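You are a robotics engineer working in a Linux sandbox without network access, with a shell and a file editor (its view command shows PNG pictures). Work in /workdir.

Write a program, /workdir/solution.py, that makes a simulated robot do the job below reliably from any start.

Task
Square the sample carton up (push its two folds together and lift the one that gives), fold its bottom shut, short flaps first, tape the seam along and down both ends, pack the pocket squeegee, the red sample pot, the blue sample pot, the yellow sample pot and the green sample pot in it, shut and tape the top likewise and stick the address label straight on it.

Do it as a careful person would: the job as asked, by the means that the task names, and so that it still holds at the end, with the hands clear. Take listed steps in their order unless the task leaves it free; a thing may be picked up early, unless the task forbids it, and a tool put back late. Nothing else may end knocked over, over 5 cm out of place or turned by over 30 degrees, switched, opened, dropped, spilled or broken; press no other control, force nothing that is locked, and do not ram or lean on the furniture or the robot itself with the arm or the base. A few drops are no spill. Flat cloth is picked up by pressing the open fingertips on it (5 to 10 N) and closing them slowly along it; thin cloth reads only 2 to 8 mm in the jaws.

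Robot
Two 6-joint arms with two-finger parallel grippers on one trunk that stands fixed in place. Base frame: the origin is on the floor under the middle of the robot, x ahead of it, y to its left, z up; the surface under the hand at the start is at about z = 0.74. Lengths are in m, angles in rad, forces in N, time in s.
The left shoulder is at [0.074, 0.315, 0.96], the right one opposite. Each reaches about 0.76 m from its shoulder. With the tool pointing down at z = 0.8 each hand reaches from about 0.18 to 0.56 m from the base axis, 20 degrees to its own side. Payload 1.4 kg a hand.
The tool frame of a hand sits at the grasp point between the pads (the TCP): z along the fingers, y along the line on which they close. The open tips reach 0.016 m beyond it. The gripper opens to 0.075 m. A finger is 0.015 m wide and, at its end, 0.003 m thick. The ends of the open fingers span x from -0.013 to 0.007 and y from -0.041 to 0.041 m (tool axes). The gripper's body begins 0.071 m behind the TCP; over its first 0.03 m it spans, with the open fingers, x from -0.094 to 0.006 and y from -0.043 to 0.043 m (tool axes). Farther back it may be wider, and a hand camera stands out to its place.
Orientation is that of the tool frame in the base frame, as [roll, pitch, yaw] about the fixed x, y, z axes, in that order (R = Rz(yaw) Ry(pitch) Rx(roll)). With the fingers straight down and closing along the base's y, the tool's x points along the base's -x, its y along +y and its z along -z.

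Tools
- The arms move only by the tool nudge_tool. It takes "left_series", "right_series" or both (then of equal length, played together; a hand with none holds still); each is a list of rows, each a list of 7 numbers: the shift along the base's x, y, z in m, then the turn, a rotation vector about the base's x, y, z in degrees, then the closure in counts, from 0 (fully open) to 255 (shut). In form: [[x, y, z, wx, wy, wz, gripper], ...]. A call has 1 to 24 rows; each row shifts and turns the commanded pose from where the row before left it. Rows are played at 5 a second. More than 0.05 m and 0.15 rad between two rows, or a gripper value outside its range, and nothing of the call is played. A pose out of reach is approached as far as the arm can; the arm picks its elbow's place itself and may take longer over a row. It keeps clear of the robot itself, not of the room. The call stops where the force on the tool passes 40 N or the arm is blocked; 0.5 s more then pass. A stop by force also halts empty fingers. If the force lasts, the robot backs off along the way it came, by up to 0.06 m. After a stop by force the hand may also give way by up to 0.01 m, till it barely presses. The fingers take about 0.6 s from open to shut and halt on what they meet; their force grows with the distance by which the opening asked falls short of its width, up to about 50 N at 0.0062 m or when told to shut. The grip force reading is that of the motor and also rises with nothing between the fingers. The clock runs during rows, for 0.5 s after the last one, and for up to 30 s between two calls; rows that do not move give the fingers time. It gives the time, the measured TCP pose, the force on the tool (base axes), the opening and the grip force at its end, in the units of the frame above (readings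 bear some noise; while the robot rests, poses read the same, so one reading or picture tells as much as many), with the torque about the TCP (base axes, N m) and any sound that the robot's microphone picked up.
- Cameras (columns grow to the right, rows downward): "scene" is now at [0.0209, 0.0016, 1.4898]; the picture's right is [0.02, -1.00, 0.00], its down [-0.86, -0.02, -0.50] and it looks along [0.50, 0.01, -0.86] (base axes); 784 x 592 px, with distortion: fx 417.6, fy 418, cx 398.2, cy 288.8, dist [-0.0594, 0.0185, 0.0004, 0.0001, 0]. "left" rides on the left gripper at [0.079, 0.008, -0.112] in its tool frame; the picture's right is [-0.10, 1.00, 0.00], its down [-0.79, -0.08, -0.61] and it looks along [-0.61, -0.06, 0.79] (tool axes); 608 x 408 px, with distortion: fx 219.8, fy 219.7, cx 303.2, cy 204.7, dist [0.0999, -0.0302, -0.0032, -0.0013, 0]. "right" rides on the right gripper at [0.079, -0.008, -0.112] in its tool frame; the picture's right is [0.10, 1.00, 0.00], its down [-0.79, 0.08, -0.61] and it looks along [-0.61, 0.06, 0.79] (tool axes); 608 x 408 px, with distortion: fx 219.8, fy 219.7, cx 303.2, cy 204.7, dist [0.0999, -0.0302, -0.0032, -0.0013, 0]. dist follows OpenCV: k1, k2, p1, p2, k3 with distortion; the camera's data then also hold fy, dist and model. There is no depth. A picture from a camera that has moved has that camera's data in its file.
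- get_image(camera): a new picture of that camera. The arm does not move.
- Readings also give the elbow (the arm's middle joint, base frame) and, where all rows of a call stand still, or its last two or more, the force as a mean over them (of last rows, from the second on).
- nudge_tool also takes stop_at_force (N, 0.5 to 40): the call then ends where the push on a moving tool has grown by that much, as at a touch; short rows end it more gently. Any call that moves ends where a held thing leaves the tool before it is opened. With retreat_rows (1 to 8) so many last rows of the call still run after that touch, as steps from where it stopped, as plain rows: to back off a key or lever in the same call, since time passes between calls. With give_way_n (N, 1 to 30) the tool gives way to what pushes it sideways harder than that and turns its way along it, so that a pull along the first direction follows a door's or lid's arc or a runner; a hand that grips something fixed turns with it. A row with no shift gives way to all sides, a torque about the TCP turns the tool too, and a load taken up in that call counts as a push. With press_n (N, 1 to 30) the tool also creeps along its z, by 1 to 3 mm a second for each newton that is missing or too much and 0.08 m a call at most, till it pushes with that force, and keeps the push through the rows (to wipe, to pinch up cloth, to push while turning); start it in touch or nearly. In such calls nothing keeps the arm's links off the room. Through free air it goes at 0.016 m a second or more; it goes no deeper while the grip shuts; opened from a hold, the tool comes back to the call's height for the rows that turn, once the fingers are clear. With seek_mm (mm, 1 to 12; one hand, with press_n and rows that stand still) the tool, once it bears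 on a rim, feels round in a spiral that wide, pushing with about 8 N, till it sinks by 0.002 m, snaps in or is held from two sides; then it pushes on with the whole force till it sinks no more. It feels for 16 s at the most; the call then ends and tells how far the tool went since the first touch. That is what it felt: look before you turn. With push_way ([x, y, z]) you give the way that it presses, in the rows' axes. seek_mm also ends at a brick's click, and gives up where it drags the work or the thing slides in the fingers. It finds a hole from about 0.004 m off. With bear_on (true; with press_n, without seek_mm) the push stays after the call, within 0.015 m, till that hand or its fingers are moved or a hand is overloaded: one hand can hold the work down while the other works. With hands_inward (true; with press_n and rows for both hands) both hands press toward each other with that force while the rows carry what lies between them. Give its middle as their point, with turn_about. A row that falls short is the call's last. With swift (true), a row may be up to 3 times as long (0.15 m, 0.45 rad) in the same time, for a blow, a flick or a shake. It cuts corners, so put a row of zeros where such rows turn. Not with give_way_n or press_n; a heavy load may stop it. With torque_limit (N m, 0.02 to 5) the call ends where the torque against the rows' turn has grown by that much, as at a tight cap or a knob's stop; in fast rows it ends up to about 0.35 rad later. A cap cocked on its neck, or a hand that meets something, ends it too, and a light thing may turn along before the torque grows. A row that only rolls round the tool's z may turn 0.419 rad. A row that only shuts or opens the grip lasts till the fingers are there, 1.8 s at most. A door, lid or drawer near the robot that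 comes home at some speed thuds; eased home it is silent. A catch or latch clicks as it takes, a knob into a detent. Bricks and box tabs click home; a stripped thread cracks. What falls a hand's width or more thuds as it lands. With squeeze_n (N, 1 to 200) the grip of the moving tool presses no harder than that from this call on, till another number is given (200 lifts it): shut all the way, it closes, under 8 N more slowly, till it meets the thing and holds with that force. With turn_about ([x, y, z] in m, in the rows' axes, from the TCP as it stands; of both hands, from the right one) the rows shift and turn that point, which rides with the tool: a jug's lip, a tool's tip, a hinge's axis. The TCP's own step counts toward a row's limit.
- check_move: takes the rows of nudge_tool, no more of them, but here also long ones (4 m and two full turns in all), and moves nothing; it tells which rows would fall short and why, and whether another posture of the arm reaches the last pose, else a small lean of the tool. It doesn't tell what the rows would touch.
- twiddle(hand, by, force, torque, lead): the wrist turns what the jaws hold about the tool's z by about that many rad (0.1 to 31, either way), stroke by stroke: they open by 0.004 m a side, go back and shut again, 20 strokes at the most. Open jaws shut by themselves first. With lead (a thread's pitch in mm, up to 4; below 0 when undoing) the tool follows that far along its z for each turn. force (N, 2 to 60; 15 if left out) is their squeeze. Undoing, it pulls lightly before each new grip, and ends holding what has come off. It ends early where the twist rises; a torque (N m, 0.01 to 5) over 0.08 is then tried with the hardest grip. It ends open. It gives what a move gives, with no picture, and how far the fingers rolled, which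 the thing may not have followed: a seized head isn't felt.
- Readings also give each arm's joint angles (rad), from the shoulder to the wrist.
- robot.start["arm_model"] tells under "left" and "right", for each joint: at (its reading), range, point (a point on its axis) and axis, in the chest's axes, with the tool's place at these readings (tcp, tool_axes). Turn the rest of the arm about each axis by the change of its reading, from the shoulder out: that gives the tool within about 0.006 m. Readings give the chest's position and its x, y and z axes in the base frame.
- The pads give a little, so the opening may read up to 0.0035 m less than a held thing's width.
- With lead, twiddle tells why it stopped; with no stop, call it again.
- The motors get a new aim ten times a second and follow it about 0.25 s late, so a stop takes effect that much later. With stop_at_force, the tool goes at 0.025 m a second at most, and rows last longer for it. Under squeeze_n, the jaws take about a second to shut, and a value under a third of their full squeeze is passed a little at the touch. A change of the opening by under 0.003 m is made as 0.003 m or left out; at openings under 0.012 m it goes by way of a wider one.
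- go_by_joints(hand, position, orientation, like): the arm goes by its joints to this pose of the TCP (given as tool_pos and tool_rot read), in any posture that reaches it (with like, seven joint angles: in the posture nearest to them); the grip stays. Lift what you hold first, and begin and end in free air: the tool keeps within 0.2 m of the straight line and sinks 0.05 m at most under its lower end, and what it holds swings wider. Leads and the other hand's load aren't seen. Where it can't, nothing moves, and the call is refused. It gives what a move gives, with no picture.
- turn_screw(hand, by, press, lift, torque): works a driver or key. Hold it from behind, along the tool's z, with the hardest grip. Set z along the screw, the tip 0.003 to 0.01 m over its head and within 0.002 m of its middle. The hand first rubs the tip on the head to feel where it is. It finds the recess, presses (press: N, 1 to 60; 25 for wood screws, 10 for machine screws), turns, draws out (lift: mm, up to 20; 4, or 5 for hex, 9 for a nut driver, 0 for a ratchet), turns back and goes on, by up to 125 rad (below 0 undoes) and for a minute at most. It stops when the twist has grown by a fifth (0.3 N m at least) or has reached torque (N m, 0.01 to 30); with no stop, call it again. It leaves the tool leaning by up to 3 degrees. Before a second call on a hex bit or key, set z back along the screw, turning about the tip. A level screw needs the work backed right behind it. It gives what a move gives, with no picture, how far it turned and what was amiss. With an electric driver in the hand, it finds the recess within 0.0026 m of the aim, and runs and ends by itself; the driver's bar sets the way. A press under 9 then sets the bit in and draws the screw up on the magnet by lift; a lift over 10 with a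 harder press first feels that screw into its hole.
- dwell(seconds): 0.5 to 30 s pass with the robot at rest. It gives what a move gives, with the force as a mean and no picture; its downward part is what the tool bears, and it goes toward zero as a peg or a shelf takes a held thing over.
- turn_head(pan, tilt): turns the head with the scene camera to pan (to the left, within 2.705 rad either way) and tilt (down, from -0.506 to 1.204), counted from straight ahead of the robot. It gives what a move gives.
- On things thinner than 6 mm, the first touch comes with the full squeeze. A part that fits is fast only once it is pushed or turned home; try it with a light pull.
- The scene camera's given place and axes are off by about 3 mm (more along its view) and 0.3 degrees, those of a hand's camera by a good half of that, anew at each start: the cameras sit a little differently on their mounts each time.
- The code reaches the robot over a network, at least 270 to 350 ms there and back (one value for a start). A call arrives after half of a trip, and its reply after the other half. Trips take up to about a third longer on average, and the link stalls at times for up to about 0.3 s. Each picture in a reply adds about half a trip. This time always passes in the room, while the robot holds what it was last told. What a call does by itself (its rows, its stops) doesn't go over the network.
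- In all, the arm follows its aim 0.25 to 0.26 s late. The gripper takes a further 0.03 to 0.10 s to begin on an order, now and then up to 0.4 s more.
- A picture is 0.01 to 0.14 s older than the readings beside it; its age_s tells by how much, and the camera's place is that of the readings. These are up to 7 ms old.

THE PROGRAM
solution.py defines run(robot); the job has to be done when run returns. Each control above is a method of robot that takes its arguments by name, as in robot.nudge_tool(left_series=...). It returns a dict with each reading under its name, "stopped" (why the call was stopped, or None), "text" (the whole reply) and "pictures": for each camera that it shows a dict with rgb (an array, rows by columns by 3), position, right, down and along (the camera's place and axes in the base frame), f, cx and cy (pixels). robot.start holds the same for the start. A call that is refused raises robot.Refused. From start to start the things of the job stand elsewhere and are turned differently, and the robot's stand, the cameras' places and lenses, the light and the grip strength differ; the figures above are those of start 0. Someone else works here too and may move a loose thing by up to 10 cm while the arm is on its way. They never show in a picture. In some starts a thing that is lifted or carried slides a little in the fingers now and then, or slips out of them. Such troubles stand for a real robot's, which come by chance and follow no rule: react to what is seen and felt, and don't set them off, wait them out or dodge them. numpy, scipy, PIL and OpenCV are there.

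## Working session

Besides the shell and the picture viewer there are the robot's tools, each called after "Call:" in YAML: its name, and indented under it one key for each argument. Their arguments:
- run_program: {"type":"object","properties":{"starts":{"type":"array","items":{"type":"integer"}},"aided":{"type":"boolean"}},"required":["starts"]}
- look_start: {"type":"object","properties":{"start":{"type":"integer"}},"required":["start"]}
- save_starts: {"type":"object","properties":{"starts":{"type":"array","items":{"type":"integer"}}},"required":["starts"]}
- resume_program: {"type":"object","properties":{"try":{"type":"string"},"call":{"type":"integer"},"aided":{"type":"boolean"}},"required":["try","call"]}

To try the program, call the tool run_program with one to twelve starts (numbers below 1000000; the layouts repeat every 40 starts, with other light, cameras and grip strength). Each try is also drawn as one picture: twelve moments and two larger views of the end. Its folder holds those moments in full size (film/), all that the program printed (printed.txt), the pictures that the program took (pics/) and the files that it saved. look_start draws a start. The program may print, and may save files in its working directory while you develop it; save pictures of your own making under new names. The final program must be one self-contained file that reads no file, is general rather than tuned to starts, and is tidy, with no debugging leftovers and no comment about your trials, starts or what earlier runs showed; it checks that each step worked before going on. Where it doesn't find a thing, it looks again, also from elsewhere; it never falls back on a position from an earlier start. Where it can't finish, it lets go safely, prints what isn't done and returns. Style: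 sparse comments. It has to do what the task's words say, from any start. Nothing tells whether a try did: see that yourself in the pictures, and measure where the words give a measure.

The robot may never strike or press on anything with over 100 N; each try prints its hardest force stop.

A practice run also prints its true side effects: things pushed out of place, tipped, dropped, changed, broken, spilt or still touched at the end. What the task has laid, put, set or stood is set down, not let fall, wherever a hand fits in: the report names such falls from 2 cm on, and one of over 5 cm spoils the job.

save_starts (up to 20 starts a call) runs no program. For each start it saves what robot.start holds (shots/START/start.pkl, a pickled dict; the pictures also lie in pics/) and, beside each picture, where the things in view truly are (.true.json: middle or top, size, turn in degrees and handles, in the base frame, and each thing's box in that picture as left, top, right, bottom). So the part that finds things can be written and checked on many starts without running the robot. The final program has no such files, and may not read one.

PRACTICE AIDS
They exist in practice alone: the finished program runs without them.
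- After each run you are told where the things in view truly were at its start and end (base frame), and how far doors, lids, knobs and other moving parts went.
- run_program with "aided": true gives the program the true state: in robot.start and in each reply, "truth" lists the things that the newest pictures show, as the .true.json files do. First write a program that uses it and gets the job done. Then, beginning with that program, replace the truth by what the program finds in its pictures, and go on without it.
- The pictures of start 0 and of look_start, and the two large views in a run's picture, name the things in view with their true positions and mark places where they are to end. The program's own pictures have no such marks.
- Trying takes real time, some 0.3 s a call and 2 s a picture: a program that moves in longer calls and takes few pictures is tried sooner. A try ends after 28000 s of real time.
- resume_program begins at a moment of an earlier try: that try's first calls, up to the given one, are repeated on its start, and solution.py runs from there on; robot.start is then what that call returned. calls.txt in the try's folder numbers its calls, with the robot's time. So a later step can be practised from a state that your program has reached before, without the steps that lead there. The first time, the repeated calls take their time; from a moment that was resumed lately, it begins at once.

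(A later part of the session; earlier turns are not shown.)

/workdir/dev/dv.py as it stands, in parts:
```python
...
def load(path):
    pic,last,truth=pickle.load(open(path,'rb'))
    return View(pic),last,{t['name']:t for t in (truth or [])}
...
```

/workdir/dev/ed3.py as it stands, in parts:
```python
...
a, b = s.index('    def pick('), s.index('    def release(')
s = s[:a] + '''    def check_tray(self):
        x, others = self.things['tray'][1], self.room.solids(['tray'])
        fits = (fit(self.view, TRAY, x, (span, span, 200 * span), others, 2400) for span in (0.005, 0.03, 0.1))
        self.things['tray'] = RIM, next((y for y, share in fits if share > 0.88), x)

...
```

Call:
run_program:
  starts: [123,126,127,129,131,132,134,140,141,142]
  aided: false

```text
start 123: the program ran to its end; ended at 1863 s after 851 calls; force stops 0; side effects: none; picture: runs/106_start123/film.png
truly, at the start (base frame, m): sample carton middle [0.448, -0.046, 0.742], turned -96.0 degrees; pocket squeegee middle [0.521, 0.208, 0.755], turned 9.0 degrees; sample carton inside top [0.403, -0.041, 0.818], turned -96.0 degrees; red sample pot middle [0.47, 0.282, 0.765], turned -6.0 degrees; blue sample pot middle [0.556, 0.292, 0.765], turned 3.0 degrees; yellow sample pot middle [0.461, 0.367, 0.765], turned 12.0 degrees; green sample pot middle [0.546, 0.376, 0.765], turned 21.0 degrees; address label middle [0.634, -0.4, 0.815], turned -90.0 degrees; sample carton left bottom flap middle [0.366, -0.006, 0.748], turned to 0.0 degrees (shut 90.0, open 0.0); sample carton front bottom flap middle [0.359, -0.036, 0.742], turned to 0.0 degrees (shut 90.0, open 0.0); sample carton back bottom flap middle [0.343, -0.185, 0.751], turned to 0.0 degrees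 (shut 90.0, open 0.0); sample carton left wall middle [0.451, -0.016, 0.748], turned to 2.0 degrees (shut 90.0, open 0.0); sample carton back wall middle [0.431, -0.195, 0.751], turned to 178.0 degrees (shut 90.0, open 0.0); sample carton left top flap middle [0.535, -0.025, 0.748], turned to 0.0 degrees (shut 90.0, open 0.0); sample carton front top flap middle [0.536, -0.055, 0.742], turned to 0.0 degrees (shut 90.0, open 0.0); sample carton back top flap middle [0.519, -0.204, 0.751], turned to 0.0 degrees (shut 90.0, open 0.0)
truly, at the end (base frame, m): green sample pot middle [0.379, -0.131, 0.768], turned -90.0 degrees; address label middle [0.383, -0.061, 0.845], turned -3.0 degrees; red tape gun middle [0.499, -0.577, 0.769], turned 23.0 degrees; goods tray middle [0.513, 0.287, 0.746], turned 6.0 degrees; sample carton right wall middle [0.401, -0.167, 0.792], turned to 87.7 degrees (shut 90.0, open 0.0); sample carton right top flap middle [0.402, -0.129, 0.839], turned to 89.9 degrees (shut 90.0, open 0.0)
truly, parts that move: sample carton left bottom flap turns from 90 (shut) to 0 (open) degrees: 0 at the start, 0 to 148.9 on the way, 89.7 at the end; sample carton front bottom flap turns from 90 (shut) to 0 (open) degrees: 0 at the start, 0 to 90.4 on the way, 90 at the end; sample carton back bottom flap turns from 90 (shut) to 0 (open) degrees: 0 at the start, 0 to 90.4 on the way, 90.2 at the end; sample carton left wall turns from 90 (shut) to 0 (open) degrees: 2 at the start, 2 to 135 on the way, 87.7 at the end; sample carton back wall turns from 90 (shut) to 0 (open) degrees: 178 at the start, 45 to 178 on the way, 92.3 at the end; sample carton left top flap turns from 90 (shut) to 0 (open) degrees: 0 at the start, -50.3 to 149.4 on the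 way, 90.7 at the end; sample carton front top flap turns from 90 (shut) to 0 (open) degrees: 0 at the start, -15 to 90.3 on the way, 90.2 at the end; sample carton back top flap turns from 90 (shut) to 0 (open) degrees: 0 at the start, -22.3 to 90.4 on the way, 90.2 at the end

start 126: the program ran to its end; ended at 1947 s after 910 calls; force stops 0; side effects: none; picture: runs/106_start126/film.png
truly, at the start (base frame, m): sample carton middle [0.452, -0.03, 0.742], turned -65.0 degrees; pocket squeegee middle [0.518, 0.208, 0.755], turned 92.0 degrees; sample carton inside top [0.412, -0.049, 0.818], turned -65.0 degrees; red sample pot middle [0.438, 0.167, 0.765], turned 77.0 degrees; blue sample pot middle [0.44, 0.253, 0.765], turned 86.0 degrees; yellow sample pot middle [0.353, 0.169, 0.765], turned 95.0 degrees; green sample pot middle [0.355, 0.255, 0.765], turned 104.0 degrees; address label middle [0.586, -0.378, 0.815], turned -94.0 degrees; red tape gun middle [0.518, -0.549, 0.769], turned -1.0 degrees; sample carton right bottom flap middle [0.452, -0.229, 0.744], turned to -0.0 degrees (shut 90.0, open 0.0); sample carton back bottom flap middle [0.435, -0.203, 0.751], turned to 0.0 degrees (shut 90.0, open 0.0); label feeder middle [0.612, -0.38, 0.777], turned -94.0 degrees; goods tray middle [0.439, 0.21, 0.746], turned 89.0 degrees; sample carton back wall middle [0.516, -0.166, 0.751], turned to 178.0 degrees (shut 90.0, open 0.0)
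truly, at the end (base frame, m): sample carton middle [0.487, -0.065, 0.792], turned -93.0 degrees; green sample pot middle [0.383, -0.138, 0.768], turned 13.0 degrees; address label middle [0.38, -0.058, 0.845], turned -2.0 degrees; red tape gun middle [0.508, -0.546, 0.769], turned 0.0 degrees; sample carton right wall middle [0.405, -0.17, 0.792], turned to 87.9 degrees (shut 90.0, open 0.0); goods tray middle [0.439, 0.21, 0.746], turned 89.0 degrees; label feeder middle [0.612, -0.38, 0.777], turned -94.0 degrees; sample carton right top flap middle [0.405, -0.132, 0.839], turned to 89.9 degrees (shut 90.0, open 0.0)
truly, parts that move: sample carton right bottom flap turns from 90 (shut) to 0 (open) degrees: -0 at the start, -0.1 to 151 on the way, 89.7 at the end; sample carton back bottom flap turns from 90 (shut) to 0 (open) degrees: 0 at the start, 0 to 90.4 on the way, 90.2 at the end; sample carton back wall turns from 90 (shut) to 0 (open) degrees: 178 at the start, 45 to 178 on the way, 92.1 at the end; sample carton left bottom flap turns from 90 (shut) to 0 (open) degrees: 0 at the start, 0 to 149.6 on the way, 89.7 at the end; sample carton left wall turns from 90 (shut) to 0 (open) degrees: 2 at the start, 2 to 135 on the way, 87.9 at the end; sample carton front bottom flap turns from 90 (shut) to 0 (open) degrees: 0 at the start, 0 to 90.4 on the way, 90 at the end; sample carton left top flap turns from 90 (shut) to 0 (open) degrees: 0 at the start, -45.8 to 149.9 on the way, 90.9 at the end; sample carton front top flap turns from 90 (shut) to 0 (open) degrees: 0 at the start, -13.9 to 90.4 on the way, 90.2 at the end

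start 127: the program ran to its end; ended at 1942 s after 901 calls; force stops 0; side effects: none; picture: runs/106_start127/film.png
truly, at the start (base frame, m): sample carton middle [0.489, 0.037, 0.742], turned -79.0 degrees; pocket squeegee middle [0.443, 0.408, 0.755], turned 150.0 degrees; sample carton inside top [0.445, 0.029, 0.818], turned -79.0 degrees; red sample pot middle [0.437, 0.318, 0.765], turned 135.0 degrees; blue sample pot middle [0.364, 0.365, 0.765], turned 144.0 degrees; yellow sample pot middle [0.391, 0.247, 0.765], turned 153.0 degrees; green sample pot middle [0.319, 0.293, 0.765], turned 162.0 degrees; address label middle [0.584, -0.3, 0.815], turned -90.0 degrees; sample carton front bottom flap middle [0.402, 0.02, 0.742], turned to 0.0 degrees (shut 90.0, open 0.0); goods tray middle [0.4, 0.341, 0.746], turned 147.0 degrees; sample carton back bottom flap middle [0.429, -0.127, 0.751], turned to 0.0 degrees (shut 90.0, open 0.0); sample carton left bottom flap middle [0.4, 0.051, 0.748], turned to 0.0 degrees (shut 90.0, open 0.0); sample carton left wall middle [0.483, 0.066, 0.748], turned to 2.0 degrees (shut 90.0, open 0.0); sample carton back wall middle [0.517, -0.11, 0.751], turned to 178.0 degrees (shut 90.0, open 0.0); sample carton left top flap middle [0.567, 0.082, 0.748], turned to 0.0 degrees (shut 90.0, open 0.0); sample carton front top flap middle [0.576, 0.053, 0.742], turned to 0.0 degrees (shut 90.0, open 0.0)
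truly, at the end (base frame, m): sample carton middle [0.487, -0.062, 0.792], turned -92.0 degrees; green sample pot middle [0.387, -0.138, 0.768], turned 107.0 degrees; address label middle [0.382, -0.059, 0.845], turned -2.0 degrees; red tape gun middle [0.449, -0.455, 0.769], turned 27.0 degrees; goods tray middle [0.4, 0.341, 0.746], turned 147.0 degrees; sample carton right wall middle [0.406, -0.168, 0.792], turned to 88.8 degrees (shut 90.0, open 0.0); sample carton right top flap middle [0.407, -0.13, 0.839], turned to 89.9 degrees (shut 90.0, open 0.0)
truly, parts that move: sample carton front bottom flap turns from 90 (shut) to 0 (open) degrees: 0 at the start, -0.5 to 90.4 on the way, 90 at the end; sample carton back bottom flap turns from 90 (shut) to 0 (open) degrees: 0 at the start, 0 to 90.4 on the way, 90 at the end; sample carton left bottom flap turns from 90 (shut) to 0 (open) degrees: 0 at the start, 0 to 149.5 on the way, 89.7 at the end; sample carton left wall turns from 90 (shut) to 0 (open) degrees: 2 at the start, 2 to 135 on the way, 88.8 at the end; sample carton back wall turns from 90 (shut) to 0 (open) degrees: 178 at the start, 45 to 178 on the way, 91.2 at the end; sample carton left top flap turns from 90 (shut) to 0 (open) degrees: 0 at the start, -49.7 to 150.1 on the way, 91.1 at the end; sample carton front top flap turns from 90 (shut) to 0 (open) degrees: 0 at the start, -15.2 to 90.4 on the way, 90.2 at the end; sample carton back top flap turns from 90 (shut) to 0 (open) degrees: 0 at the start, -23.2 to 90.4 on the way, 90.2 at the end

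start 129: the program ran to its end; ended at 1961 s after 885 calls; force stops 0; side effects: none; picture: runs/106_start129/film.png
truly, at the start (base frame, m): sample carton middle [0.478, -0.06, 0.742], turned -109.0 degrees; pocket squeegee middle [0.514, 0.322, 0.755], turned -101.0 degrees; sample carton inside top [0.436, -0.045, 0.818], turned -109.0 degrees; red sample pot middle [0.601, 0.344, 0.765], turned -116.0 degrees; blue sample pot middle [0.58, 0.261, 0.765], turned -107.0 degrees; yellow sample pot middle [0.684, 0.324, 0.765], turned -98.0 degrees; green sample pot middle [0.663, 0.24, 0.765], turned -89.0 degrees; address label middle [0.588, -0.367, 0.815], turned -100.0 degrees; sample carton front bottom flap middle [0.394, -0.03, 0.742], turned to 0.0 degrees (shut 90.0, open 0.0); sample carton left bottom flap middle [0.408, -0.003, 0.748], turned to 0.0 degrees (shut 90.0, open 0.0); sample carton back bottom flap middle [0.345, -0.172, 0.751], turned to 0.0 degrees (shut 90.0, open 0.0); sample carton left wall middle [0.488, -0.031, 0.748], turned to 2.0 degrees (shut 90.0, open 0.0); sample carton back wall middle [0.428, -0.201, 0.751], turned to 178.0 degrees (shut 90.0, open 0.0); sample carton left top flap middle [0.568, -0.06, 0.748], turned to 0.0 degrees (shut 90.0, open 0.0); sample carton front top flap middle [0.562, -0.089, 0.742], turned to 0.0 degrees (shut 90.0, open 0.0); sample carton back top flap middle [0.512, -0.231, 0.751], turned to 0.0 degrees (shut 90.0, open 0.0)
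truly, at the end (base frame, m): sample carton middle [0.487, -0.063, 0.792], turned -91.0 degrees; green sample pot middle [0.383, -0.134, 0.768], turned -174.0 degrees; address label middle [0.379, -0.062, 0.845], turned 0.0 degrees; red tape gun middle [0.516, -0.549, 0.769], turned -5.0 degrees; sample carton right wall middle [0.409, -0.168, 0.792], turned to 90.2 degrees (shut 90.0, open 0.0); label feeder middle [0.614, -0.372, 0.777], turned -100.0 degrees; sample carton right top flap middle [0.409, -0.13, 0.839], turned to 89.9 degrees (shut 90.0, open 0.0)
truly, parts that move: sample carton front bottom flap turns from 90 (shut) to 0 (open) degrees: 0 at the start, -0.7 to 90.4 on the way, 90 at the end; sample carton left bottom flap turns from 90 (shut) to 0 (open) degrees: 0 at the start, 0 to 149.8 on the way, 89.7 at the end; sample carton back bottom flap turns from 90 (shut) to 0 (open) degrees: 0 at the start, -1.2 to 90.4 on the way, 90.3 at the end; sample carton left wall turns from 90 (shut) to 0 (open) degrees: 2 at the start, 2 to 135 on the way, 90.2 at the end; sample carton back wall turns from 90 (shut) to 0 (open) degrees: 178 at the start, 45 to 178 on the way, 89.8 at the end; sample carton left top flap turns from 90 (shut) to 0 (open) degrees: 0 at the start, -46.9 to 150.2 on the way, 91.1 at the end; sample carton front top flap turns from 90 (shut) to 0 (open) degrees: 0 at the start, -13.7 to 90.3 on the way, 90.2 at the end; sample carton back top flap turns from 90 (shut) to 0 (open) degrees: 0 at the start, -22.9 to 90.4 on the way, 90.2 at the end

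start 131: the program ran to its end; ended at 1910 s after 900 calls; force stops 0; side effects: none; picture: runs/106_start131/film.png
truly, at the start (base frame, m): sample carton middle [0.424, -0.067, 0.742], turned -86.0 degrees; pocket squeegee middle [0.343, 0.228, 0.755], turned -28.0 degrees; sample carton inside top [0.379, -0.07, 0.818], turned -86.0 degrees; red sample pot middle [0.346, 0.318, 0.765], turned -43.0 degrees; blue sample pot middle [0.42, 0.274, 0.765], turned -34.0 degrees; yellow sample pot middle [0.389, 0.391, 0.765], turned -25.0 degrees; green sample pot middle [0.464, 0.347, 0.765], turned -16.0 degrees; address label middle [0.524, -0.38, 0.815], turned -88.0 degrees; sample carton right bottom flap middle [0.351, -0.252, 0.744], turned to -0.0 degrees (shut 90.0, open 0.0); sample carton back bottom flap middle [0.345, -0.222, 0.751], turned to 0.0 degrees (shut 90.0, open 0.0); goods tray middle [0.383, 0.296, 0.746], turned -31.0 degrees; red tape gun middle [0.466, -0.545, 0.769], turned 7.0 degrees; sample carton right wall middle [0.436, -0.247, 0.744], turned to 2.0 degrees (shut 90.0, open 0.0); sample carton back wall middle [0.434, -0.216, 0.751], turned to 178.0 degrees (shut 90.0, open 0.0); label feeder middle [0.55, -0.379, 0.777], turned -88.0 degrees; sample carton back top flap middle [0.522, -0.211, 0.751], turned to 0.0 degrees (shut 90.0, open 0.0)
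truly, at the end (base frame, m): sample carton middle [0.487, -0.065, 0.792], turned -92.0 degrees; green sample pot middle [0.382, -0.136, 0.768], turned -125.0 degrees; address label middle [0.38, -0.065, 0.845], turned -2.0 degrees; red tape gun middle [0.472, -0.552, 0.769], turned 23.0 degrees; goods tray middle [0.383, 0.296, 0.746], turned -31.0 degrees; label feeder middle [0.55, -0.379, 0.777], turned -88.0 degrees; sample carton right wall middle [0.405, -0.171, 0.792], turned to 87.8 degrees (shut 90.0, open 0.0); sample carton right top flap middle [0.406, -0.133, 0.839], turned to 89.9 degrees (shut 90.0, open 0.0)
truly, parts that move: sample carton right bottom flap turns from 90 (shut) to 0 (open) degrees: -0 at the start, -0 to 149.8 on the way, 89.7 at the end; sample carton back bottom flap turns from 90 (shut) to 0 (open) degrees: 0 at the start, 0 to 90.4 on the way, 90.2 at the end; sample carton right wall turns from 90 (shut) to 0 (open) degrees: 2 at the start, 2 to 135 on the way, 87.8 at the end; sample carton back wall turns from 90 (shut) to 0 (open) degrees: 178 at the start, 45 to 178 on the way, 92.2 at the end; sample carton back top flap turns from 90 (shut) to 0 (open) degrees: 0 at the start, -22.7 to 90.4 on the way, 90.2 at the end; sample carton left wall turns from 90 (shut) to 0 (open) degrees: 2 at the start, 2 to 135 on the way, 87.8 at the end; sample carton left bottom flap turns from 90 (shut) to 0 (open) degrees: 0 at the start, 0 to 149.2 on the way, 89.7 at the end; sample carton front bottom flap turns from 90 (shut) to 0 (open) degrees: 0 at the start, -0.1 to 90.4 on the way, 90 at the end

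start 132: the program ran to its end; ended at 1994 s after 897 calls; force stops 0; side effects: none; picture: runs/106_start132/film.png
truly, at the start (base frame, m): sample carton middle [0.348, -0.027, 0.742], turned -81.0 degrees; pocket squeegee middle [0.462, 0.339, 0.755], turned -131.0 degrees; sample carton inside top [0.304, -0.034, 0.818], turned -81.0 degrees; red sample pot middle [0.549, 0.315, 0.765], turned -146.0 degrees; blue sample pot middle [0.489, 0.253, 0.765], turned -137.0 degrees; yellow sample pot middle [0.61, 0.256, 0.765], turned -128.0 degrees; green sample pot middle [0.55, 0.194, 0.765], turned -119.0 degrees; address label middle [0.493, -0.398, 0.815], turned -86.0 degrees; sample carton left bottom flap middle [0.259, -0.011, 0.748], turned to 0.0 degrees (shut 90.0, open 0.0); sample carton front bottom flap middle [0.26, -0.041, 0.742], turned to 0.0 degrees (shut 90.0, open 0.0); sample carton left wall middle [0.343, 0.003, 0.748], turned to 2.0 degrees (shut 90.0, open 0.0); sample carton back bottom flap middle [0.283, -0.189, 0.751], turned to 0.0 degrees (shut 90.0, open 0.0); sample carton back wall middle [0.371, -0.175, 0.751], turned to 178.0 degrees (shut 90.0, open 0.0); goods tray middle [0.519, 0.284, 0.746], turned -134.0 degrees; sample carton left top flap middle [0.427, 0.016, 0.748], turned to 0.0 degrees (shut 90.0, open 0.0); sample carton front top flap middle [0.435, -0.013, 0.742], turned to 0.0 degrees (shut 90.0, open 0.0)
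truly, at the end (base frame, m): sample carton middle [0.49, -0.056, 0.792], turned -90.0 degrees; green sample pot middle [0.391, -0.135, 0.768], turned 155.0 degrees; address label middle [0.386, -0.054, 0.845], turned 0.0 degrees; red tape gun middle [0.404, -0.569, 0.769], turned 13.0 degrees; label feeder middle [0.519, -0.396, 0.777], turned -86.0 degrees; goods tray middle [0.519, 0.284, 0.746], turned -134.0 degrees; sample carton right wall middle [0.413, -0.165, 0.792], turned to 88.6 degrees (shut 90.0, open 0.0); sample carton right top flap middle [0.412, -0.127, 0.839], turned to 89.9 degrees (shut 90.0, open 0.0)
truly, parts that move: sample carton left bottom flap turns from 90 (shut) to 0 (open) degrees: 0 at the start, 0 to 150.4 on the way, 89.7 at the end; sample carton front bottom flap turns from 90 (shut) to 0 (open) degrees: 0 at the start, -0.9 to 90.4 on the way, 90 at the end; sample carton left wall turns from 90 (shut) to 0 (open) degrees: 2 at the start, 2 to 135 on the way, 88.6 at the end; sample carton back bottom flap turns from 90 (shut) to 0 (open) degrees: 0 at the start, 0 to 90.4 on the way, 90.2 at the end; sample carton back wall turns from 90 (shut) to 0 (open) degrees: 178 at the start, 45 to 178 on the way, 91.4 at the end; sample carton left top flap turns from 90 (shut) to 0 (open) degrees: 0 at the start, -47 to 151.8 on the way, 92.1 at the end; sample carton front top flap turns from 90 (shut) to 0 (open) degrees: 0 at the start, -14.3 to 90.4 on the way, 90.2 at the end; sample carton back top flap turns from 90 (shut) to 0 (open) degrees: 0 at the start, -22.6 to 90.4 on the way, 90.2 at the end

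start 134: the program ran to its end; ended at 1808 s after 852 calls; force stops 0; side effects: none; picture: runs/106_start134/film.png
truly, at the start (base frame, m): sample carton middle [0.467, -0.148, 0.742], turned -75.0 degrees; pocket squeegee middle [0.433, 0.227, 0.755], turned -126.0 degrees; sample carton inside top [0.424, -0.159, 0.818], turned -75.0 degrees; red sample pot middle [0.521, 0.212, 0.765], turned -141.0 degrees; blue sample pot middle [0.468, 0.145, 0.765], turned -132.0 degrees; yellow sample pot middle [0.588, 0.159, 0.765], turned -123.0 degrees; green sample pot middle [0.534, 0.091, 0.765], turned -114.0 degrees; address label middle [0.585, -0.486, 0.815], turned -74.0 degrees; sample carton left bottom flap middle [0.378, -0.14, 0.748], turned to 0.0 degrees (shut 90.0, open 0.0); sample carton front bottom flap middle [0.382, -0.17, 0.742], turned to 0.0 degrees (shut 90.0, open 0.0); sample carton left wall middle [0.46, -0.118, 0.748], turned to 2.0 degrees (shut 90.0, open 0.0); sample carton back bottom flap middle [0.42, -0.315, 0.751], turned to 0.0 degrees (shut 90.0, open 0.0); sample carton back wall middle [0.506, -0.292, 0.751], turned to 178.0 degrees (shut 90.0, open 0.0); sample carton left top flap middle [0.542, -0.097, 0.748], turned to 0.0 degrees (shut 90.0, open 0.0); sample carton front top flap middle [0.553, -0.125, 0.742], turned to 0.0 degrees (shut 90.0, open 0.0); sample carton back top flap middle [0.592, -0.27, 0.751], turned to 0.0 degrees (shut 90.0, open 0.0)
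truly, at the end (base frame, m): sample carton middle [0.486, -0.064, 0.792], turned -92.0 degrees; green sample pot middle [0.381, -0.134, 0.768], turned -165.0 degrees; address label middle [0.382, -0.061, 0.845], turned -3.0 degrees; red tape gun middle [0.486, -0.64, 0.769], turned 14.0 degrees; label feeder middle [0.61, -0.479, 0.777], turned -74.0 degrees; sample carton right wall middle [0.405, -0.169, 0.792], turned to 88.9 degrees (shut 90.0, open 0.0); sample carton right top flap middle [0.406, -0.131, 0.839], turned to 89.9 degrees (shut 90.0, open 0.0)
truly, parts that move: sample carton left bottom flap turns from 90 (shut) to 0 (open) degrees: 0 at the start, 0 to 149.3 on the way, 89.7 at the end; sample carton front bottom flap turns from 90 (shut) to 0 (open) degrees: 0 at the start, 0 to 90.4 on the way, 90 at the end; sample carton left wall turns from 90 (shut) to 0 (open) degrees: 2 at the start, 2 to 135 on the way, 88.9 at the end; sample carton back bottom flap turns from 90 (shut) to 0 (open) degrees: 0 at the start, 0 to 90.4 on the way, 90.2 at the end; sample carton back wall turns from 90 (shut) to 0 (open) degrees: 178 at the start, 45 to 178 on the way, 91.1 at the end; sample carton left top flap turns from 90 (shut) to 0 (open) degrees: 0 at the start, -43.8 to 150.3 on the way, 91.2 at the end; sample carton front top flap turns from 90 (shut) to 0 (open) degrees: 0 at the start, -14.1 to 90.4 on the way, 90.2 at the end; sample carton back top flap turns from 90 (shut) to 0 (open) degrees: 0 at the start, -22.4 to 90.3 on the way, 90.2 at the end

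start 140: the program ran to its end; ended at 1984 s after 906 calls; force stops 0; side effects: none; picture: runs/106_start140/film.png
truly, at the start (base frame, m): sample carton middle [0.514, 0.086, 0.742], turned -116.0 degrees; pocket squeegee middle [0.469, 0.414, 0.755], turned -120.0 degrees; sample carton inside top [0.474, 0.106, 0.818], turned -116.0 degrees; red sample pot middle [0.559, 0.408, 0.765], turned -135.0 degrees; blue sample pot middle [0.513, 0.335, 0.765], turned -126.0 degrees; yellow sample pot middle [0.631, 0.362, 0.765], turned -117.0 degrees; green sample pot middle [0.584, 0.29, 0.765], turned -108.0 degrees; address label middle [0.634, -0.3, 0.815], turned -90.0 degrees; sample carton back bottom flap middle [0.368, -0.009, 0.751], turned to 0.0 degrees (shut 90.0, open 0.0); sample carton right bottom flap middle [0.358, -0.038, 0.744], turned to -0.0 degrees (shut 90.0, open 0.0); sample carton back wall middle [0.448, -0.048, 0.751], turned to 178.0 degrees (shut 90.0, open 0.0); sample carton front bottom flap middle [0.434, 0.126, 0.742], turned to 0.0 degrees (shut 90.0, open 0.0); sample carton left bottom flap middle [0.451, 0.151, 0.748], turned to 0.0 degrees (shut 90.0, open 0.0); sample carton back top flap middle [0.528, -0.087, 0.751], turned to 0.0 degrees (shut 90.0, open 0.0); sample carton left wall middle [0.527, 0.113, 0.748], turned to 2.0 degrees (shut 90.0, open 0.0); sample carton front top flap middle [0.594, 0.047, 0.742], turned to 0.0 degrees (shut 90.0, open 0.0)
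truly, at the end (base frame, m): sample carton middle [0.483, -0.058, 0.792], turned -93.0 degrees; green sample pot middle [0.378, -0.131, 0.768], turned 162.0 degrees; address label middle [0.382, -0.055, 0.845], turned -3.0 degrees; red tape gun middle [0.488, -0.435, 0.769], turned 9.0 degrees; goods tray middle [0.536, 0.372, 0.746], turned -123.0 degrees; sample carton right wall middle [0.401, -0.164, 0.792], turned to 87.5 degrees (shut 90.0, open 0.0); sample carton right top flap middle [0.401, -0.126, 0.839], turned to 89.9 degrees (shut 90.0, open 0.0)
truly, parts that move: sample carton back bottom flap turns from 90 (shut) to 0 (open) degrees: 0 at the start, -0.2 to 90.4 on the way, 90 at the end; sample carton right bottom flap turns from 90 (shut) to 0 (open) degrees: -0 at the start, -0.1 to 150.4 on the way, 89.7 at the end; sample carton back wall turns from 90 (shut) to 0 (open) degrees: 178 at the start, 45 to 178 on the way, 92.5 at the end; sample carton front bottom flap turns from 90 (shut) to 0 (open) degrees: 0 at the start, -0.5 to 90.4 on the way, 90 at the end; sample carton left bottom flap turns from 90 (shut) to 0 (open) degrees: 0 at the start, 0 to 151 on the way, 89.7 at the end; sample carton back top flap turns from 90 (shut) to 0 (open) degrees: 0 at the start, -22.7 to 90.4 on the way, 90.2 at the end; sample carton left wall turns from 90 (shut) to 0 (open) degrees: 2 at the start, 2 to 135 on the way, 87.5 at the end; sample carton front top flap turns from 90 (shut) to 0 (open) degrees: 0 at the start, -14.9 to 90.4 on the way, 90.2 at the end

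start 141: the program ran to its end; ended at 2024 s after 920 calls; force stops 0; side effects: none; picture: runs/106_start141/film.png
truly, at the start (base frame, m): sample carton middle [0.425, -0.114, 0.742], turned -61.0 degrees; pocket squeegee middle [0.528, 0.271, 0.755], turned 154.0 degrees; sample carton inside top [0.386, -0.136, 0.818], turned -61.0 degrees; red sample pot middle [0.527, 0.181, 0.765], turned 139.0 degrees; blue sample pot middle [0.452, 0.223, 0.765], turned 148.0 degrees; yellow sample pot middle [0.486, 0.107, 0.765], turned 157.0 degrees; green sample pot middle [0.41, 0.148, 0.765], turned 166.0 degrees; address label middle [0.531, -0.486, 0.815], turned -81.0 degrees; red tape gun middle [0.459, -0.652, 0.769], turned -11.0 degrees; label feeder middle [0.556, -0.482, 0.777], turned -81.0 degrees; sample carton right bottom flap middle [0.439, -0.313, 0.744], turned to -0.0 degrees (shut 90.0, open 0.0); sample carton back bottom flap middle [0.421, -0.289, 0.751], turned to 0.0 degrees (shut 90.0, open 0.0); sample carton back wall middle [0.498, -0.245, 0.751], turned to 178.0 degrees (shut 90.0, open 0.0); goods tray middle [0.489, 0.202, 0.746], turned 151.0 degrees; sample carton front bottom flap middle [0.347, -0.158, 0.742], turned to 0.0 degrees (shut 90.0, open 0.0); sample carton left bottom flap middle [0.336, -0.13, 0.748], turned to 0.0 degrees (shut 90.0, open 0.0)
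truly, at the end (base frame, m): sample carton middle [0.486, -0.058, 0.792], turned -89.0 degrees; green sample pot middle [0.385, -0.137, 0.768], turned 157.0 degrees; address label middle [0.383, -0.057, 0.845], turned 0.0 degrees; red tape gun middle [0.461, -0.661, 0.769], turned -10.0 degrees; label feeder middle [0.556, -0.482, 0.777], turned -81.0 degrees; sample carton right wall middle [0.411, -0.166, 0.792], turned to 89.9 degrees (shut 90.0, open 0.0); sample carton right top flap middle [0.41, -0.127, 0.839], turned to 89.9 degrees (shut 90.0, open 0.0)
truly, parts that move: sample carton right bottom flap turns from 90 (shut) to 0 (open) degrees: -0 at the start, -0.1 to 150.1 on the way, 89.7 at the end; sample carton back bottom flap turns from 90 (shut) to 0 (open) degrees: 0 at the start, -1.5 to 90.4 on the way, 90.2 at the end; sample carton back wall turns from 90 (shut) to 0 (open) degrees: 178 at the start, 45 to 178 on the way, 90.1 at the end; sample carton front bottom flap turns from 90 (shut) to 0 (open) degrees: 0 at the start, -1.5 to 90.4 on the way, 90 at the end; sample carton left bottom flap turns from 90 (shut) to 0 (open) degrees: 0 at the start, 0 to 150.4 on the way, 89.7 at the end; sample carton left wall turns from 90 (shut) to 0 (open) degrees: 2 at the start, 2 to 135 on the way, 89.9 at the end; sample carton left top flap turns from 90 (shut) to 0 (open) degrees: 0 at the start, -49.3 to 150.5 on the way, 91.3 at the end; sample carton front top flap turns from 90 (shut) to 0 (open) degrees: 0 at the start, -14 to 90.4 on the way, 90.2 at the end

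start 142: the program ran to its end; ended at 1912 s after 903 calls; force stops 0; side effects: none; picture: runs/106_start142/film.png
truly, at the start (base frame, m): sample carton middle [0.517, 0.077, 0.742], turned -82.0 degrees; pocket squeegee middle [0.56, 0.301, 0.755], turned 45.0 degrees; sample carton inside top [0.473, 0.071, 0.818], turned -82.0 degrees; red sample pot middle [0.476, 0.331, 0.765], turned 30.0 degrees; blue sample pot middle [0.54, 0.388, 0.765], turned 39.0 degrees; yellow sample pot middle [0.419, 0.395, 0.765], turned 48.0 degrees; green sample pot middle [0.483, 0.452, 0.765], turned 57.0 degrees; address label middle [0.684, -0.35, 0.815], turned -90.0 degrees; sample carton back bottom flap middle [0.451, -0.084, 0.751], turned to 0.0 degrees (shut 90.0, open 0.0); sample carton front bottom flap middle [0.429, 0.064, 0.742], turned to 0.0 degrees (shut 90.0, open 0.0); sample carton right bottom flap middle [0.459, -0.113, 0.744], turned to -0.0 degrees (shut 90.0, open 0.0); sample carton left bottom flap middle [0.429, 0.095, 0.748], turned to 0.0 degrees (shut 90.0, open 0.0); sample carton back wall middle [0.539, -0.071, 0.751], turned to 178.0 degrees (shut 90.0, open 0.0); sample carton left wall middle [0.513, 0.107, 0.748], turned to 2.0 degrees (shut 90.0, open 0.0); goods tray middle [0.508, 0.36, 0.746], turned 42.0 degrees; sample carton back top flap middle [0.627, -0.058, 0.751], turned to 0.0 degrees (shut 90.0, open 0.0)
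truly, at the end (base frame, m): green sample pot middle [0.429, -0.111, 0.768], turned -52.0 degrees; address label middle [0.428, -0.043, 0.845], turned -1.0 degrees; red tape gun middle [0.543, -0.472, 0.769], turned 2.0 degrees; goods tray middle [0.508, 0.359, 0.746], turned 42.0 degrees
truly, parts that move: sample carton back bottom flap turns from 90 (shut) to 0 (open) degrees: 0 at the start, 0 to 90.4 on the way, 90.2 at the end; sample carton front bottom flap turns from 90 (shut) to 0 (open) degrees: 0 at the start, -0.4 to 90.3 on the way, 90 at the end; sample carton right bottom flap turns from 90 (shut) to 0 (open) degrees: -0 at the start, -0 to 149.7 on the way, 89.7 at the end; sample carton left bottom flap turns from 90 (shut) to 0 (open) degrees: 0 at the start, 0 to 148.2 on the way, 89.7 at the end; sample carton back wall turns from 90 (shut) to 0 (open) degrees: 178 at the start, 45 to 178 on the way, 92.5 at the end; sample carton left wall turns from 90 (shut) to 0 (open) degrees: 2 at the start, 2 to 135 on the way, 87.5 at the end; sample carton back top flap turns from 90 (shut) to 0 (open) degrees: 0 at the start, -22.7 to 90.4 on the way, 90.2 at the end; sample carton front top flap turns from 90 (shut) to 0 (open) degrees: 0 at the start, -14.4 to 90.3 on the way, 90.2 at the end
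```

```bash
cd /workdir/dev; cmp ../solution.py final_106.py && echo same; for d in ../runs/106_*; do echo "$d: $(wc -c < $d/printed.txt) $(cat $d/printed.txt | head -2)"; done; ls ../runs/106_start123; cat ends.py; python3 ends.py 106
```

```text
same
../runs/106_start123: 0 
../runs/106_start126: 0 
../runs/106_start127: 0 
../runs/106_start129: 0 
../runs/106_start131: 0 
../runs/106_start132: 0 
../runs/106_start134: 0 
../runs/106_start140: 0 
../runs/106_start141: 0 
../runs/106_start142: 0 
calls.txt
film
film.png
pics
printed.txt
solution.py
"""ends.py RUN : last scene picture of each try, cropped about the carton"""
import sys, glob, json, numpy as np
from PIL import Image, ImageDraw
ds = sorted(glob.glob('/workdir/runs/%s_*' % sys.argv[1]))
S = Image.new('RGB', (1300, 300 * ((len(ds) + 3) // 4)))
for i, d in enumerate(ds):
    best = None
    for f in sorted(glob.glob(d + '/pics/*_scene.png'), key=lambda f: -int(f.split('/')[-1].split('_')[0])):
        c = json.load(open(f[:-3] + 'json'))
        v = np.array([0.39, -0.06, 0.82]) - c['position']
        z = v @ c['along']; px = c['cx'] + c['f'] * (v @ c['right']) / z; py = c['cy'] + c['f'] * (v @ c['down']) / z
        if 130 < px < 650: break
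    m = Image.open(f).crop((int(px - 115), int(py - 106), int(px + 115), int(py + 106))).resize((325, 300), Image.LANCZOS)
    ImageDraw.Draw(m).text((4, 4), d.split('_')[-1], fill='yellow')
    S.paste(m, (i % 4 * 325, i // 4 * 300))
S.save('/workdir/pics/b.png')
```

View /workdir/pics/b.png

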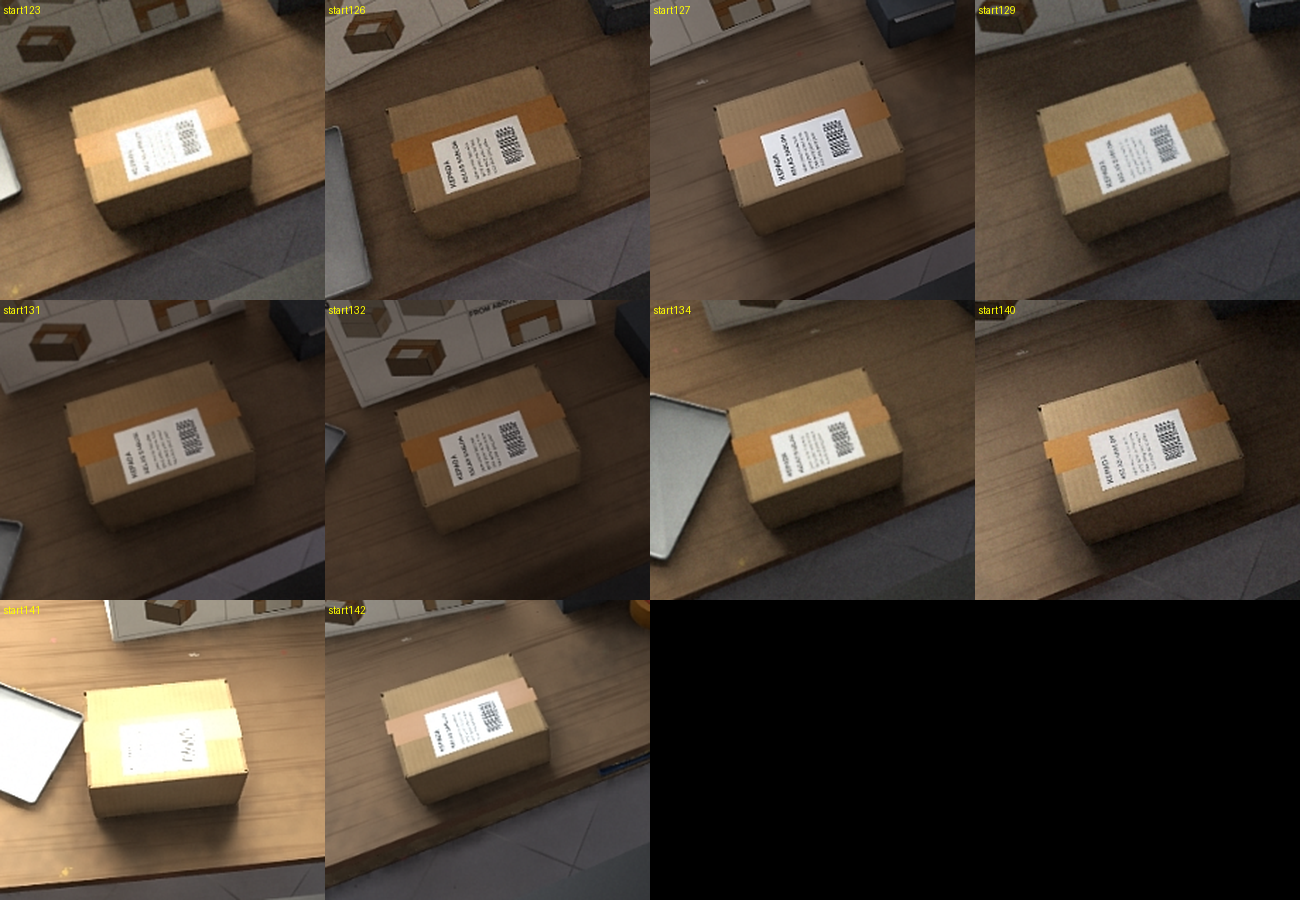

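```bash
cd /workdir/runs/106_start123; ls film; ls pics | grep png | sort -n | tail -4; cat pics/$(ls pics | grep json | sort -n | tail -1) | tr -d ' \n' | cut -c1-500; echo; grep -n dwell calls.txt | tr '\n' ';'; tail -3 calls.txt; grep -c get_image calls.txt; ls pics/*.png | wc -l
```

```text
00_0s.png
01_189s.png
02_553s.png
03_908s.png
04_1038s.png
05_1208s.png
06_1386s.png
07_1487s.png
08_1600s.png
09_1743s.png
10_1809s.png
11_1863s.png
854_scene.png
858_scene.png
881_scene.png
883_scene.png
{"position":[0.0183,-0.0271,1.4928],"right":[-0.3875,-0.9219,0.0],"down":[-0.775,0.3258,-0.5415],"along":[0.4991,-0.2098,-0.8407],"f":387.1,"cx":398.2,"cy":288.8,"fy":387.5,"dist":[-0.0594,0.0185,0.0004,0.0001,0],"model":"radial","age_s":0.099}

77:77 167.0 s dwell;103:103 246.2 s dwell;124:124 304.3 s dwell;138:138 332.4 s dwell;167:167 427.2 s dwell;212:212 525.9 s dwell;246:246 613.0 s dwell;402:402 929.8 s dwell;602:602 1318.9 s dwell;615:615 1376.2 s dwell;657:657 1470.2 s dwell;691:691 1556.4 s dwell;849 1859.2 s get_image
850 1861.8 s turn_head
851 1862.2 s get_image
104
107
```

```bash
cd /workdir/dev; cat > mid.py <<'E'
"""mid.py RUN : bottom taped / packed / top taped, from the program's own pictures"""
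import sys, glob, json, numpy as np
from PIL import Image, ImageDraw
ds = sorted(glob.glob('/workdir/runs/%s_*' % sys.argv[1]))
S = Image.new('RGB', (1300, 240 * 4))
for i, d in enumerate(ds):
    calls = [l.split() for l in open(d + '/calls.txt')]
    pics = sorted(glob.glob(d + '/pics/*.png'), key=lambda f: int(f.split('/')[-1].split('_')[0]))[3:]
    at = dict(zip([int(c[0]) for c in calls if c[3] == 'get_image'], pics))
    t = [float(c[1]) for c in calls]
    dw = [(int(c[0]), t[k] - t[k - 1]) for k, c in enumerate(calls) if c[3] == 'dwell']
    spread = [n for n, s in dw if 5.9 < s < 7.4][0]
    after = [n for n, s in dw if n > spread + 60][0]
    scene = [n for n in at if 'scene' in at[n]]
    before = [n for n in scene if n < spread]
    taped = before[int(np.argmax(np.diff(before))) + 1]
    for row, n in enumerate((taped, [n for n in scene if n < after][-2])):
        f = at[n]; c = json.load(open(f[:-3] + 'json'))
        v = np.array([0.42, -0.09 if row == 0 else -0.05, 0.86 if row == 0 else 0.82]) - c['position']
        z = v @ c['along']; px = c['cx'] + c['f'] * (v @ c['right']) / z; py = c['cy'] + c['f'] * (v @ c['down']) / z
        m = np.array(Image.open(f).crop((int(px - 115), int(py - 106), int(px + 115), int(py + 106))).resize((260, 240), Image.LANCZOS)) / 255.
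        m = Image.fromarray((255 * m ** (np.log(0.42) / np.log(m.mean()))).astype(np.uint8))
        ImageDraw.Draw(m).text((4, 4), d.split('_')[-1], fill='yellow')
        S.paste(m, (i % 5 * 260, (i // 5 + 2 * row) * 240))
    print(d[-8:], 'left-hand looks while packing', sum('left' in at[n] for n in at if spread < n < after), 'right-hand looks', sum('right' in at[n] for n in at if n > dw[0][0]))
S.save('/workdir/pics/b.png')
E
python3 mid.py 106; python3 -c "
from PIL import Image
print(Image.open('/workdir/runs/106_start123/film.png').size, Image.open('/workdir/runs/106_start123/film/11_1863s.png').size)"
```

```text
start123 left-hand looks while packing 5 right-hand looks 3
start126 left-hand looks while packing 5 right-hand looks 5
start127 left-hand looks while packing 5 right-hand looks 4
start129 left-hand looks while packing 7 right-hand looks 5
start131 left-hand looks while packing 6 right-hand looks 4
start132 left-hand looks while packing 6 right-hand looks 3
start134 left-hand looks while packing 7 right-hand looks 4
start140 left-hand looks while packing 5 right-hand looks 5
start141 left-hand looks while packing 6 right-hand looks 5
start142 left-hand looks while packing 9 right-hand looks 5
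(1280, 1000) (640, 400)
```

View /workdir/pics/b.png

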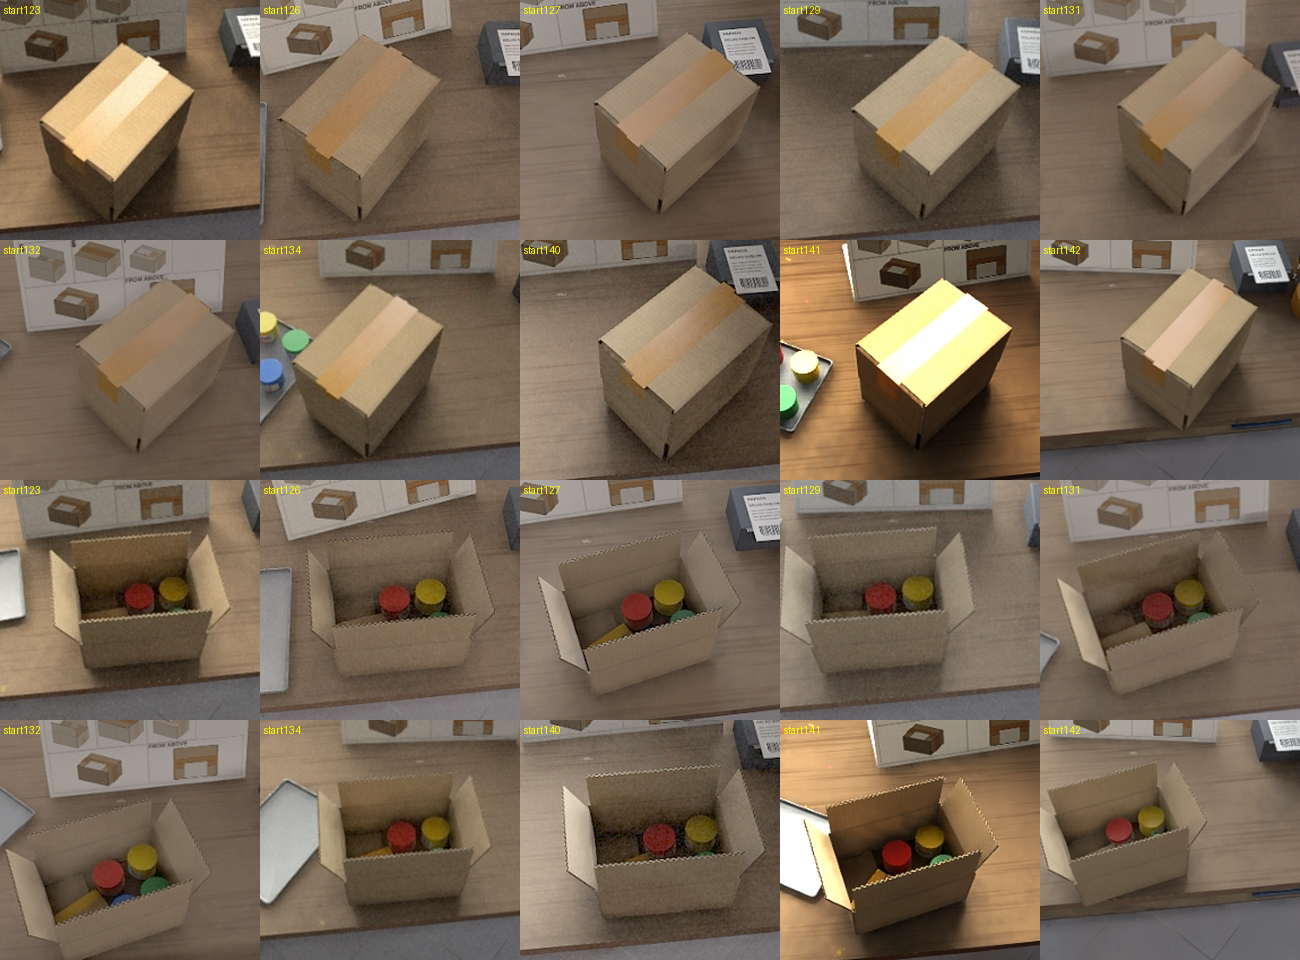

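View /workdir/runs/106_start127/film.png

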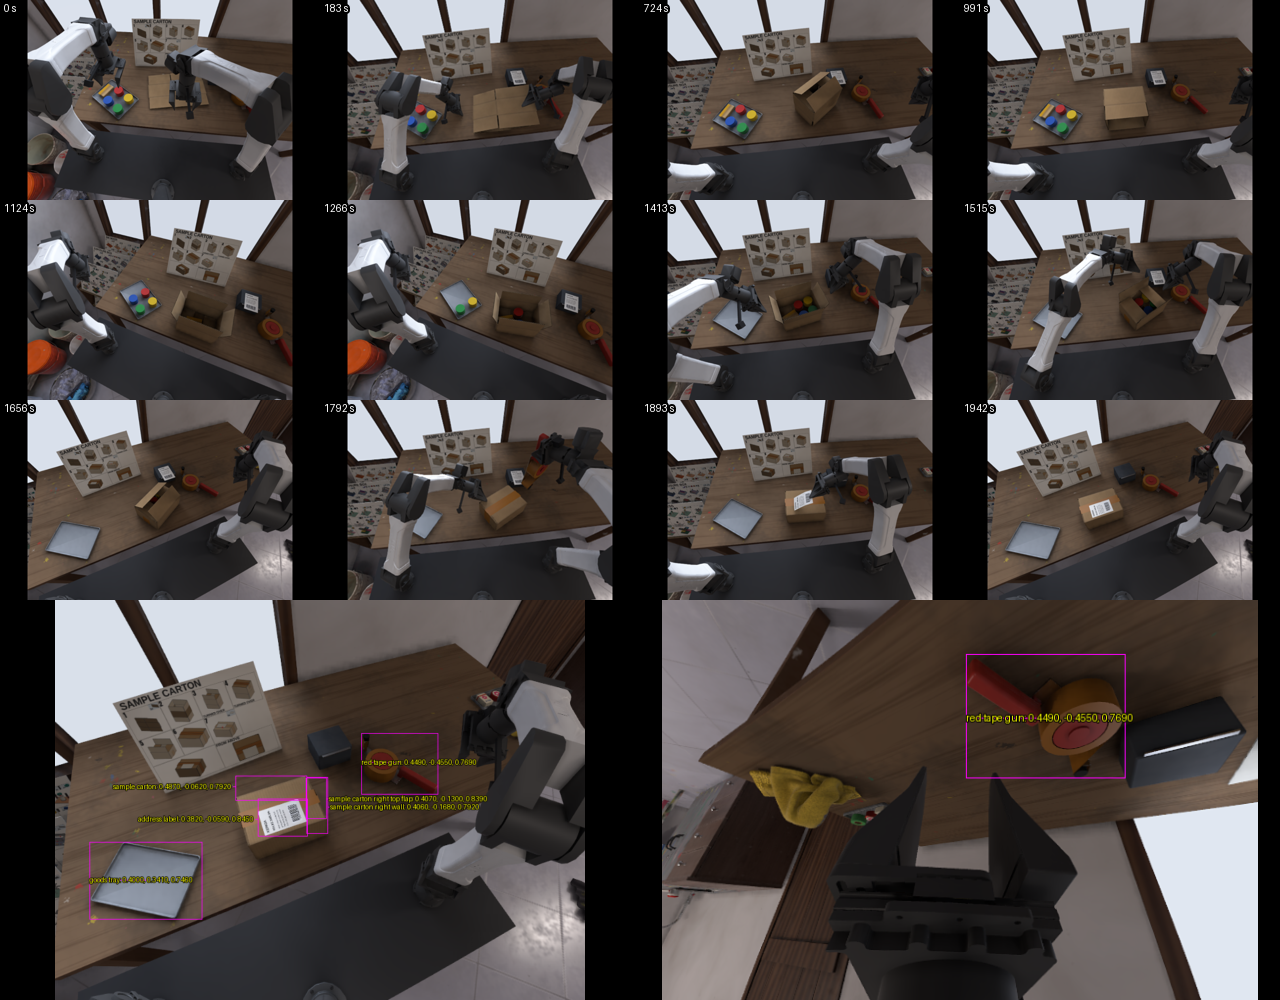

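```bash
cd /workdir/dev; cat > mid2.py <<'E'
"""mid2.py RUN : left end wall after top taping (both tapes), and contents after the short flaps"""
import sys, glob, json, numpy as np
from PIL import Image, ImageDraw
ds = sorted(glob.glob('/workdir/runs/%s_*' % sys.argv[1]))
S = Image.new('RGB', (1300, 240 * 4))
for i, d in enumerate(ds):
    calls = [l.split() for l in open(d + '/calls.txt')]
    pics = sorted(glob.glob(d + '/pics/*.png'), key=lambda f: int(f.split('/')[-1].split('_')[0]))[3:]
    at = dict(zip([int(c[0]) for c in calls if c[3] == 'get_image'], pics))
    dw = [int(c[0]) for c in calls if c[3] == 'dwell']
    scene = [n for n in at if 'scene' in at[n]]
    late = [n for n in scene if n > dw[-1]]
    taped = late[int(np.argmax(np.diff(late))) + 1]
    for row, (n, point, r) in enumerate(((taped, (0.38, -0.06, 0.81), 85), ([n for n in scene if n < dw[-2]][-2], (0.40, -0.08, 0.82), 85))):
        f = at[n]; c = json.load(open(f[:-3] + 'json'))
        v = np.array(point) - c['position']
        z = v @ c['along']; px = c['cx'] + c['f'] * (v @ c['right']) / z; py = c['cy'] + c['f'] * (v @ c['down']) / z
        m = np.array(Image.open(f).crop((int(px - r), int(py - .92 * r), int(px + r), int(py + .92 * r))).resize((260, 240), Image.LANCZOS)) / 255.
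        m = Image.fromarray((255 * m ** (np.log(0.45) / np.log(m.mean()))).astype(np.uint8))
        ImageDraw.Draw(m).text((4, 4), d.split('_')[-1], fill='yellow')
        S.paste(m, (i % 5 * 260, (i // 5 + 2 * row) * 240))
S.save('/workdir/pics/b.png')
E
python3 mid2.py 106
```

```text
(no output)
```

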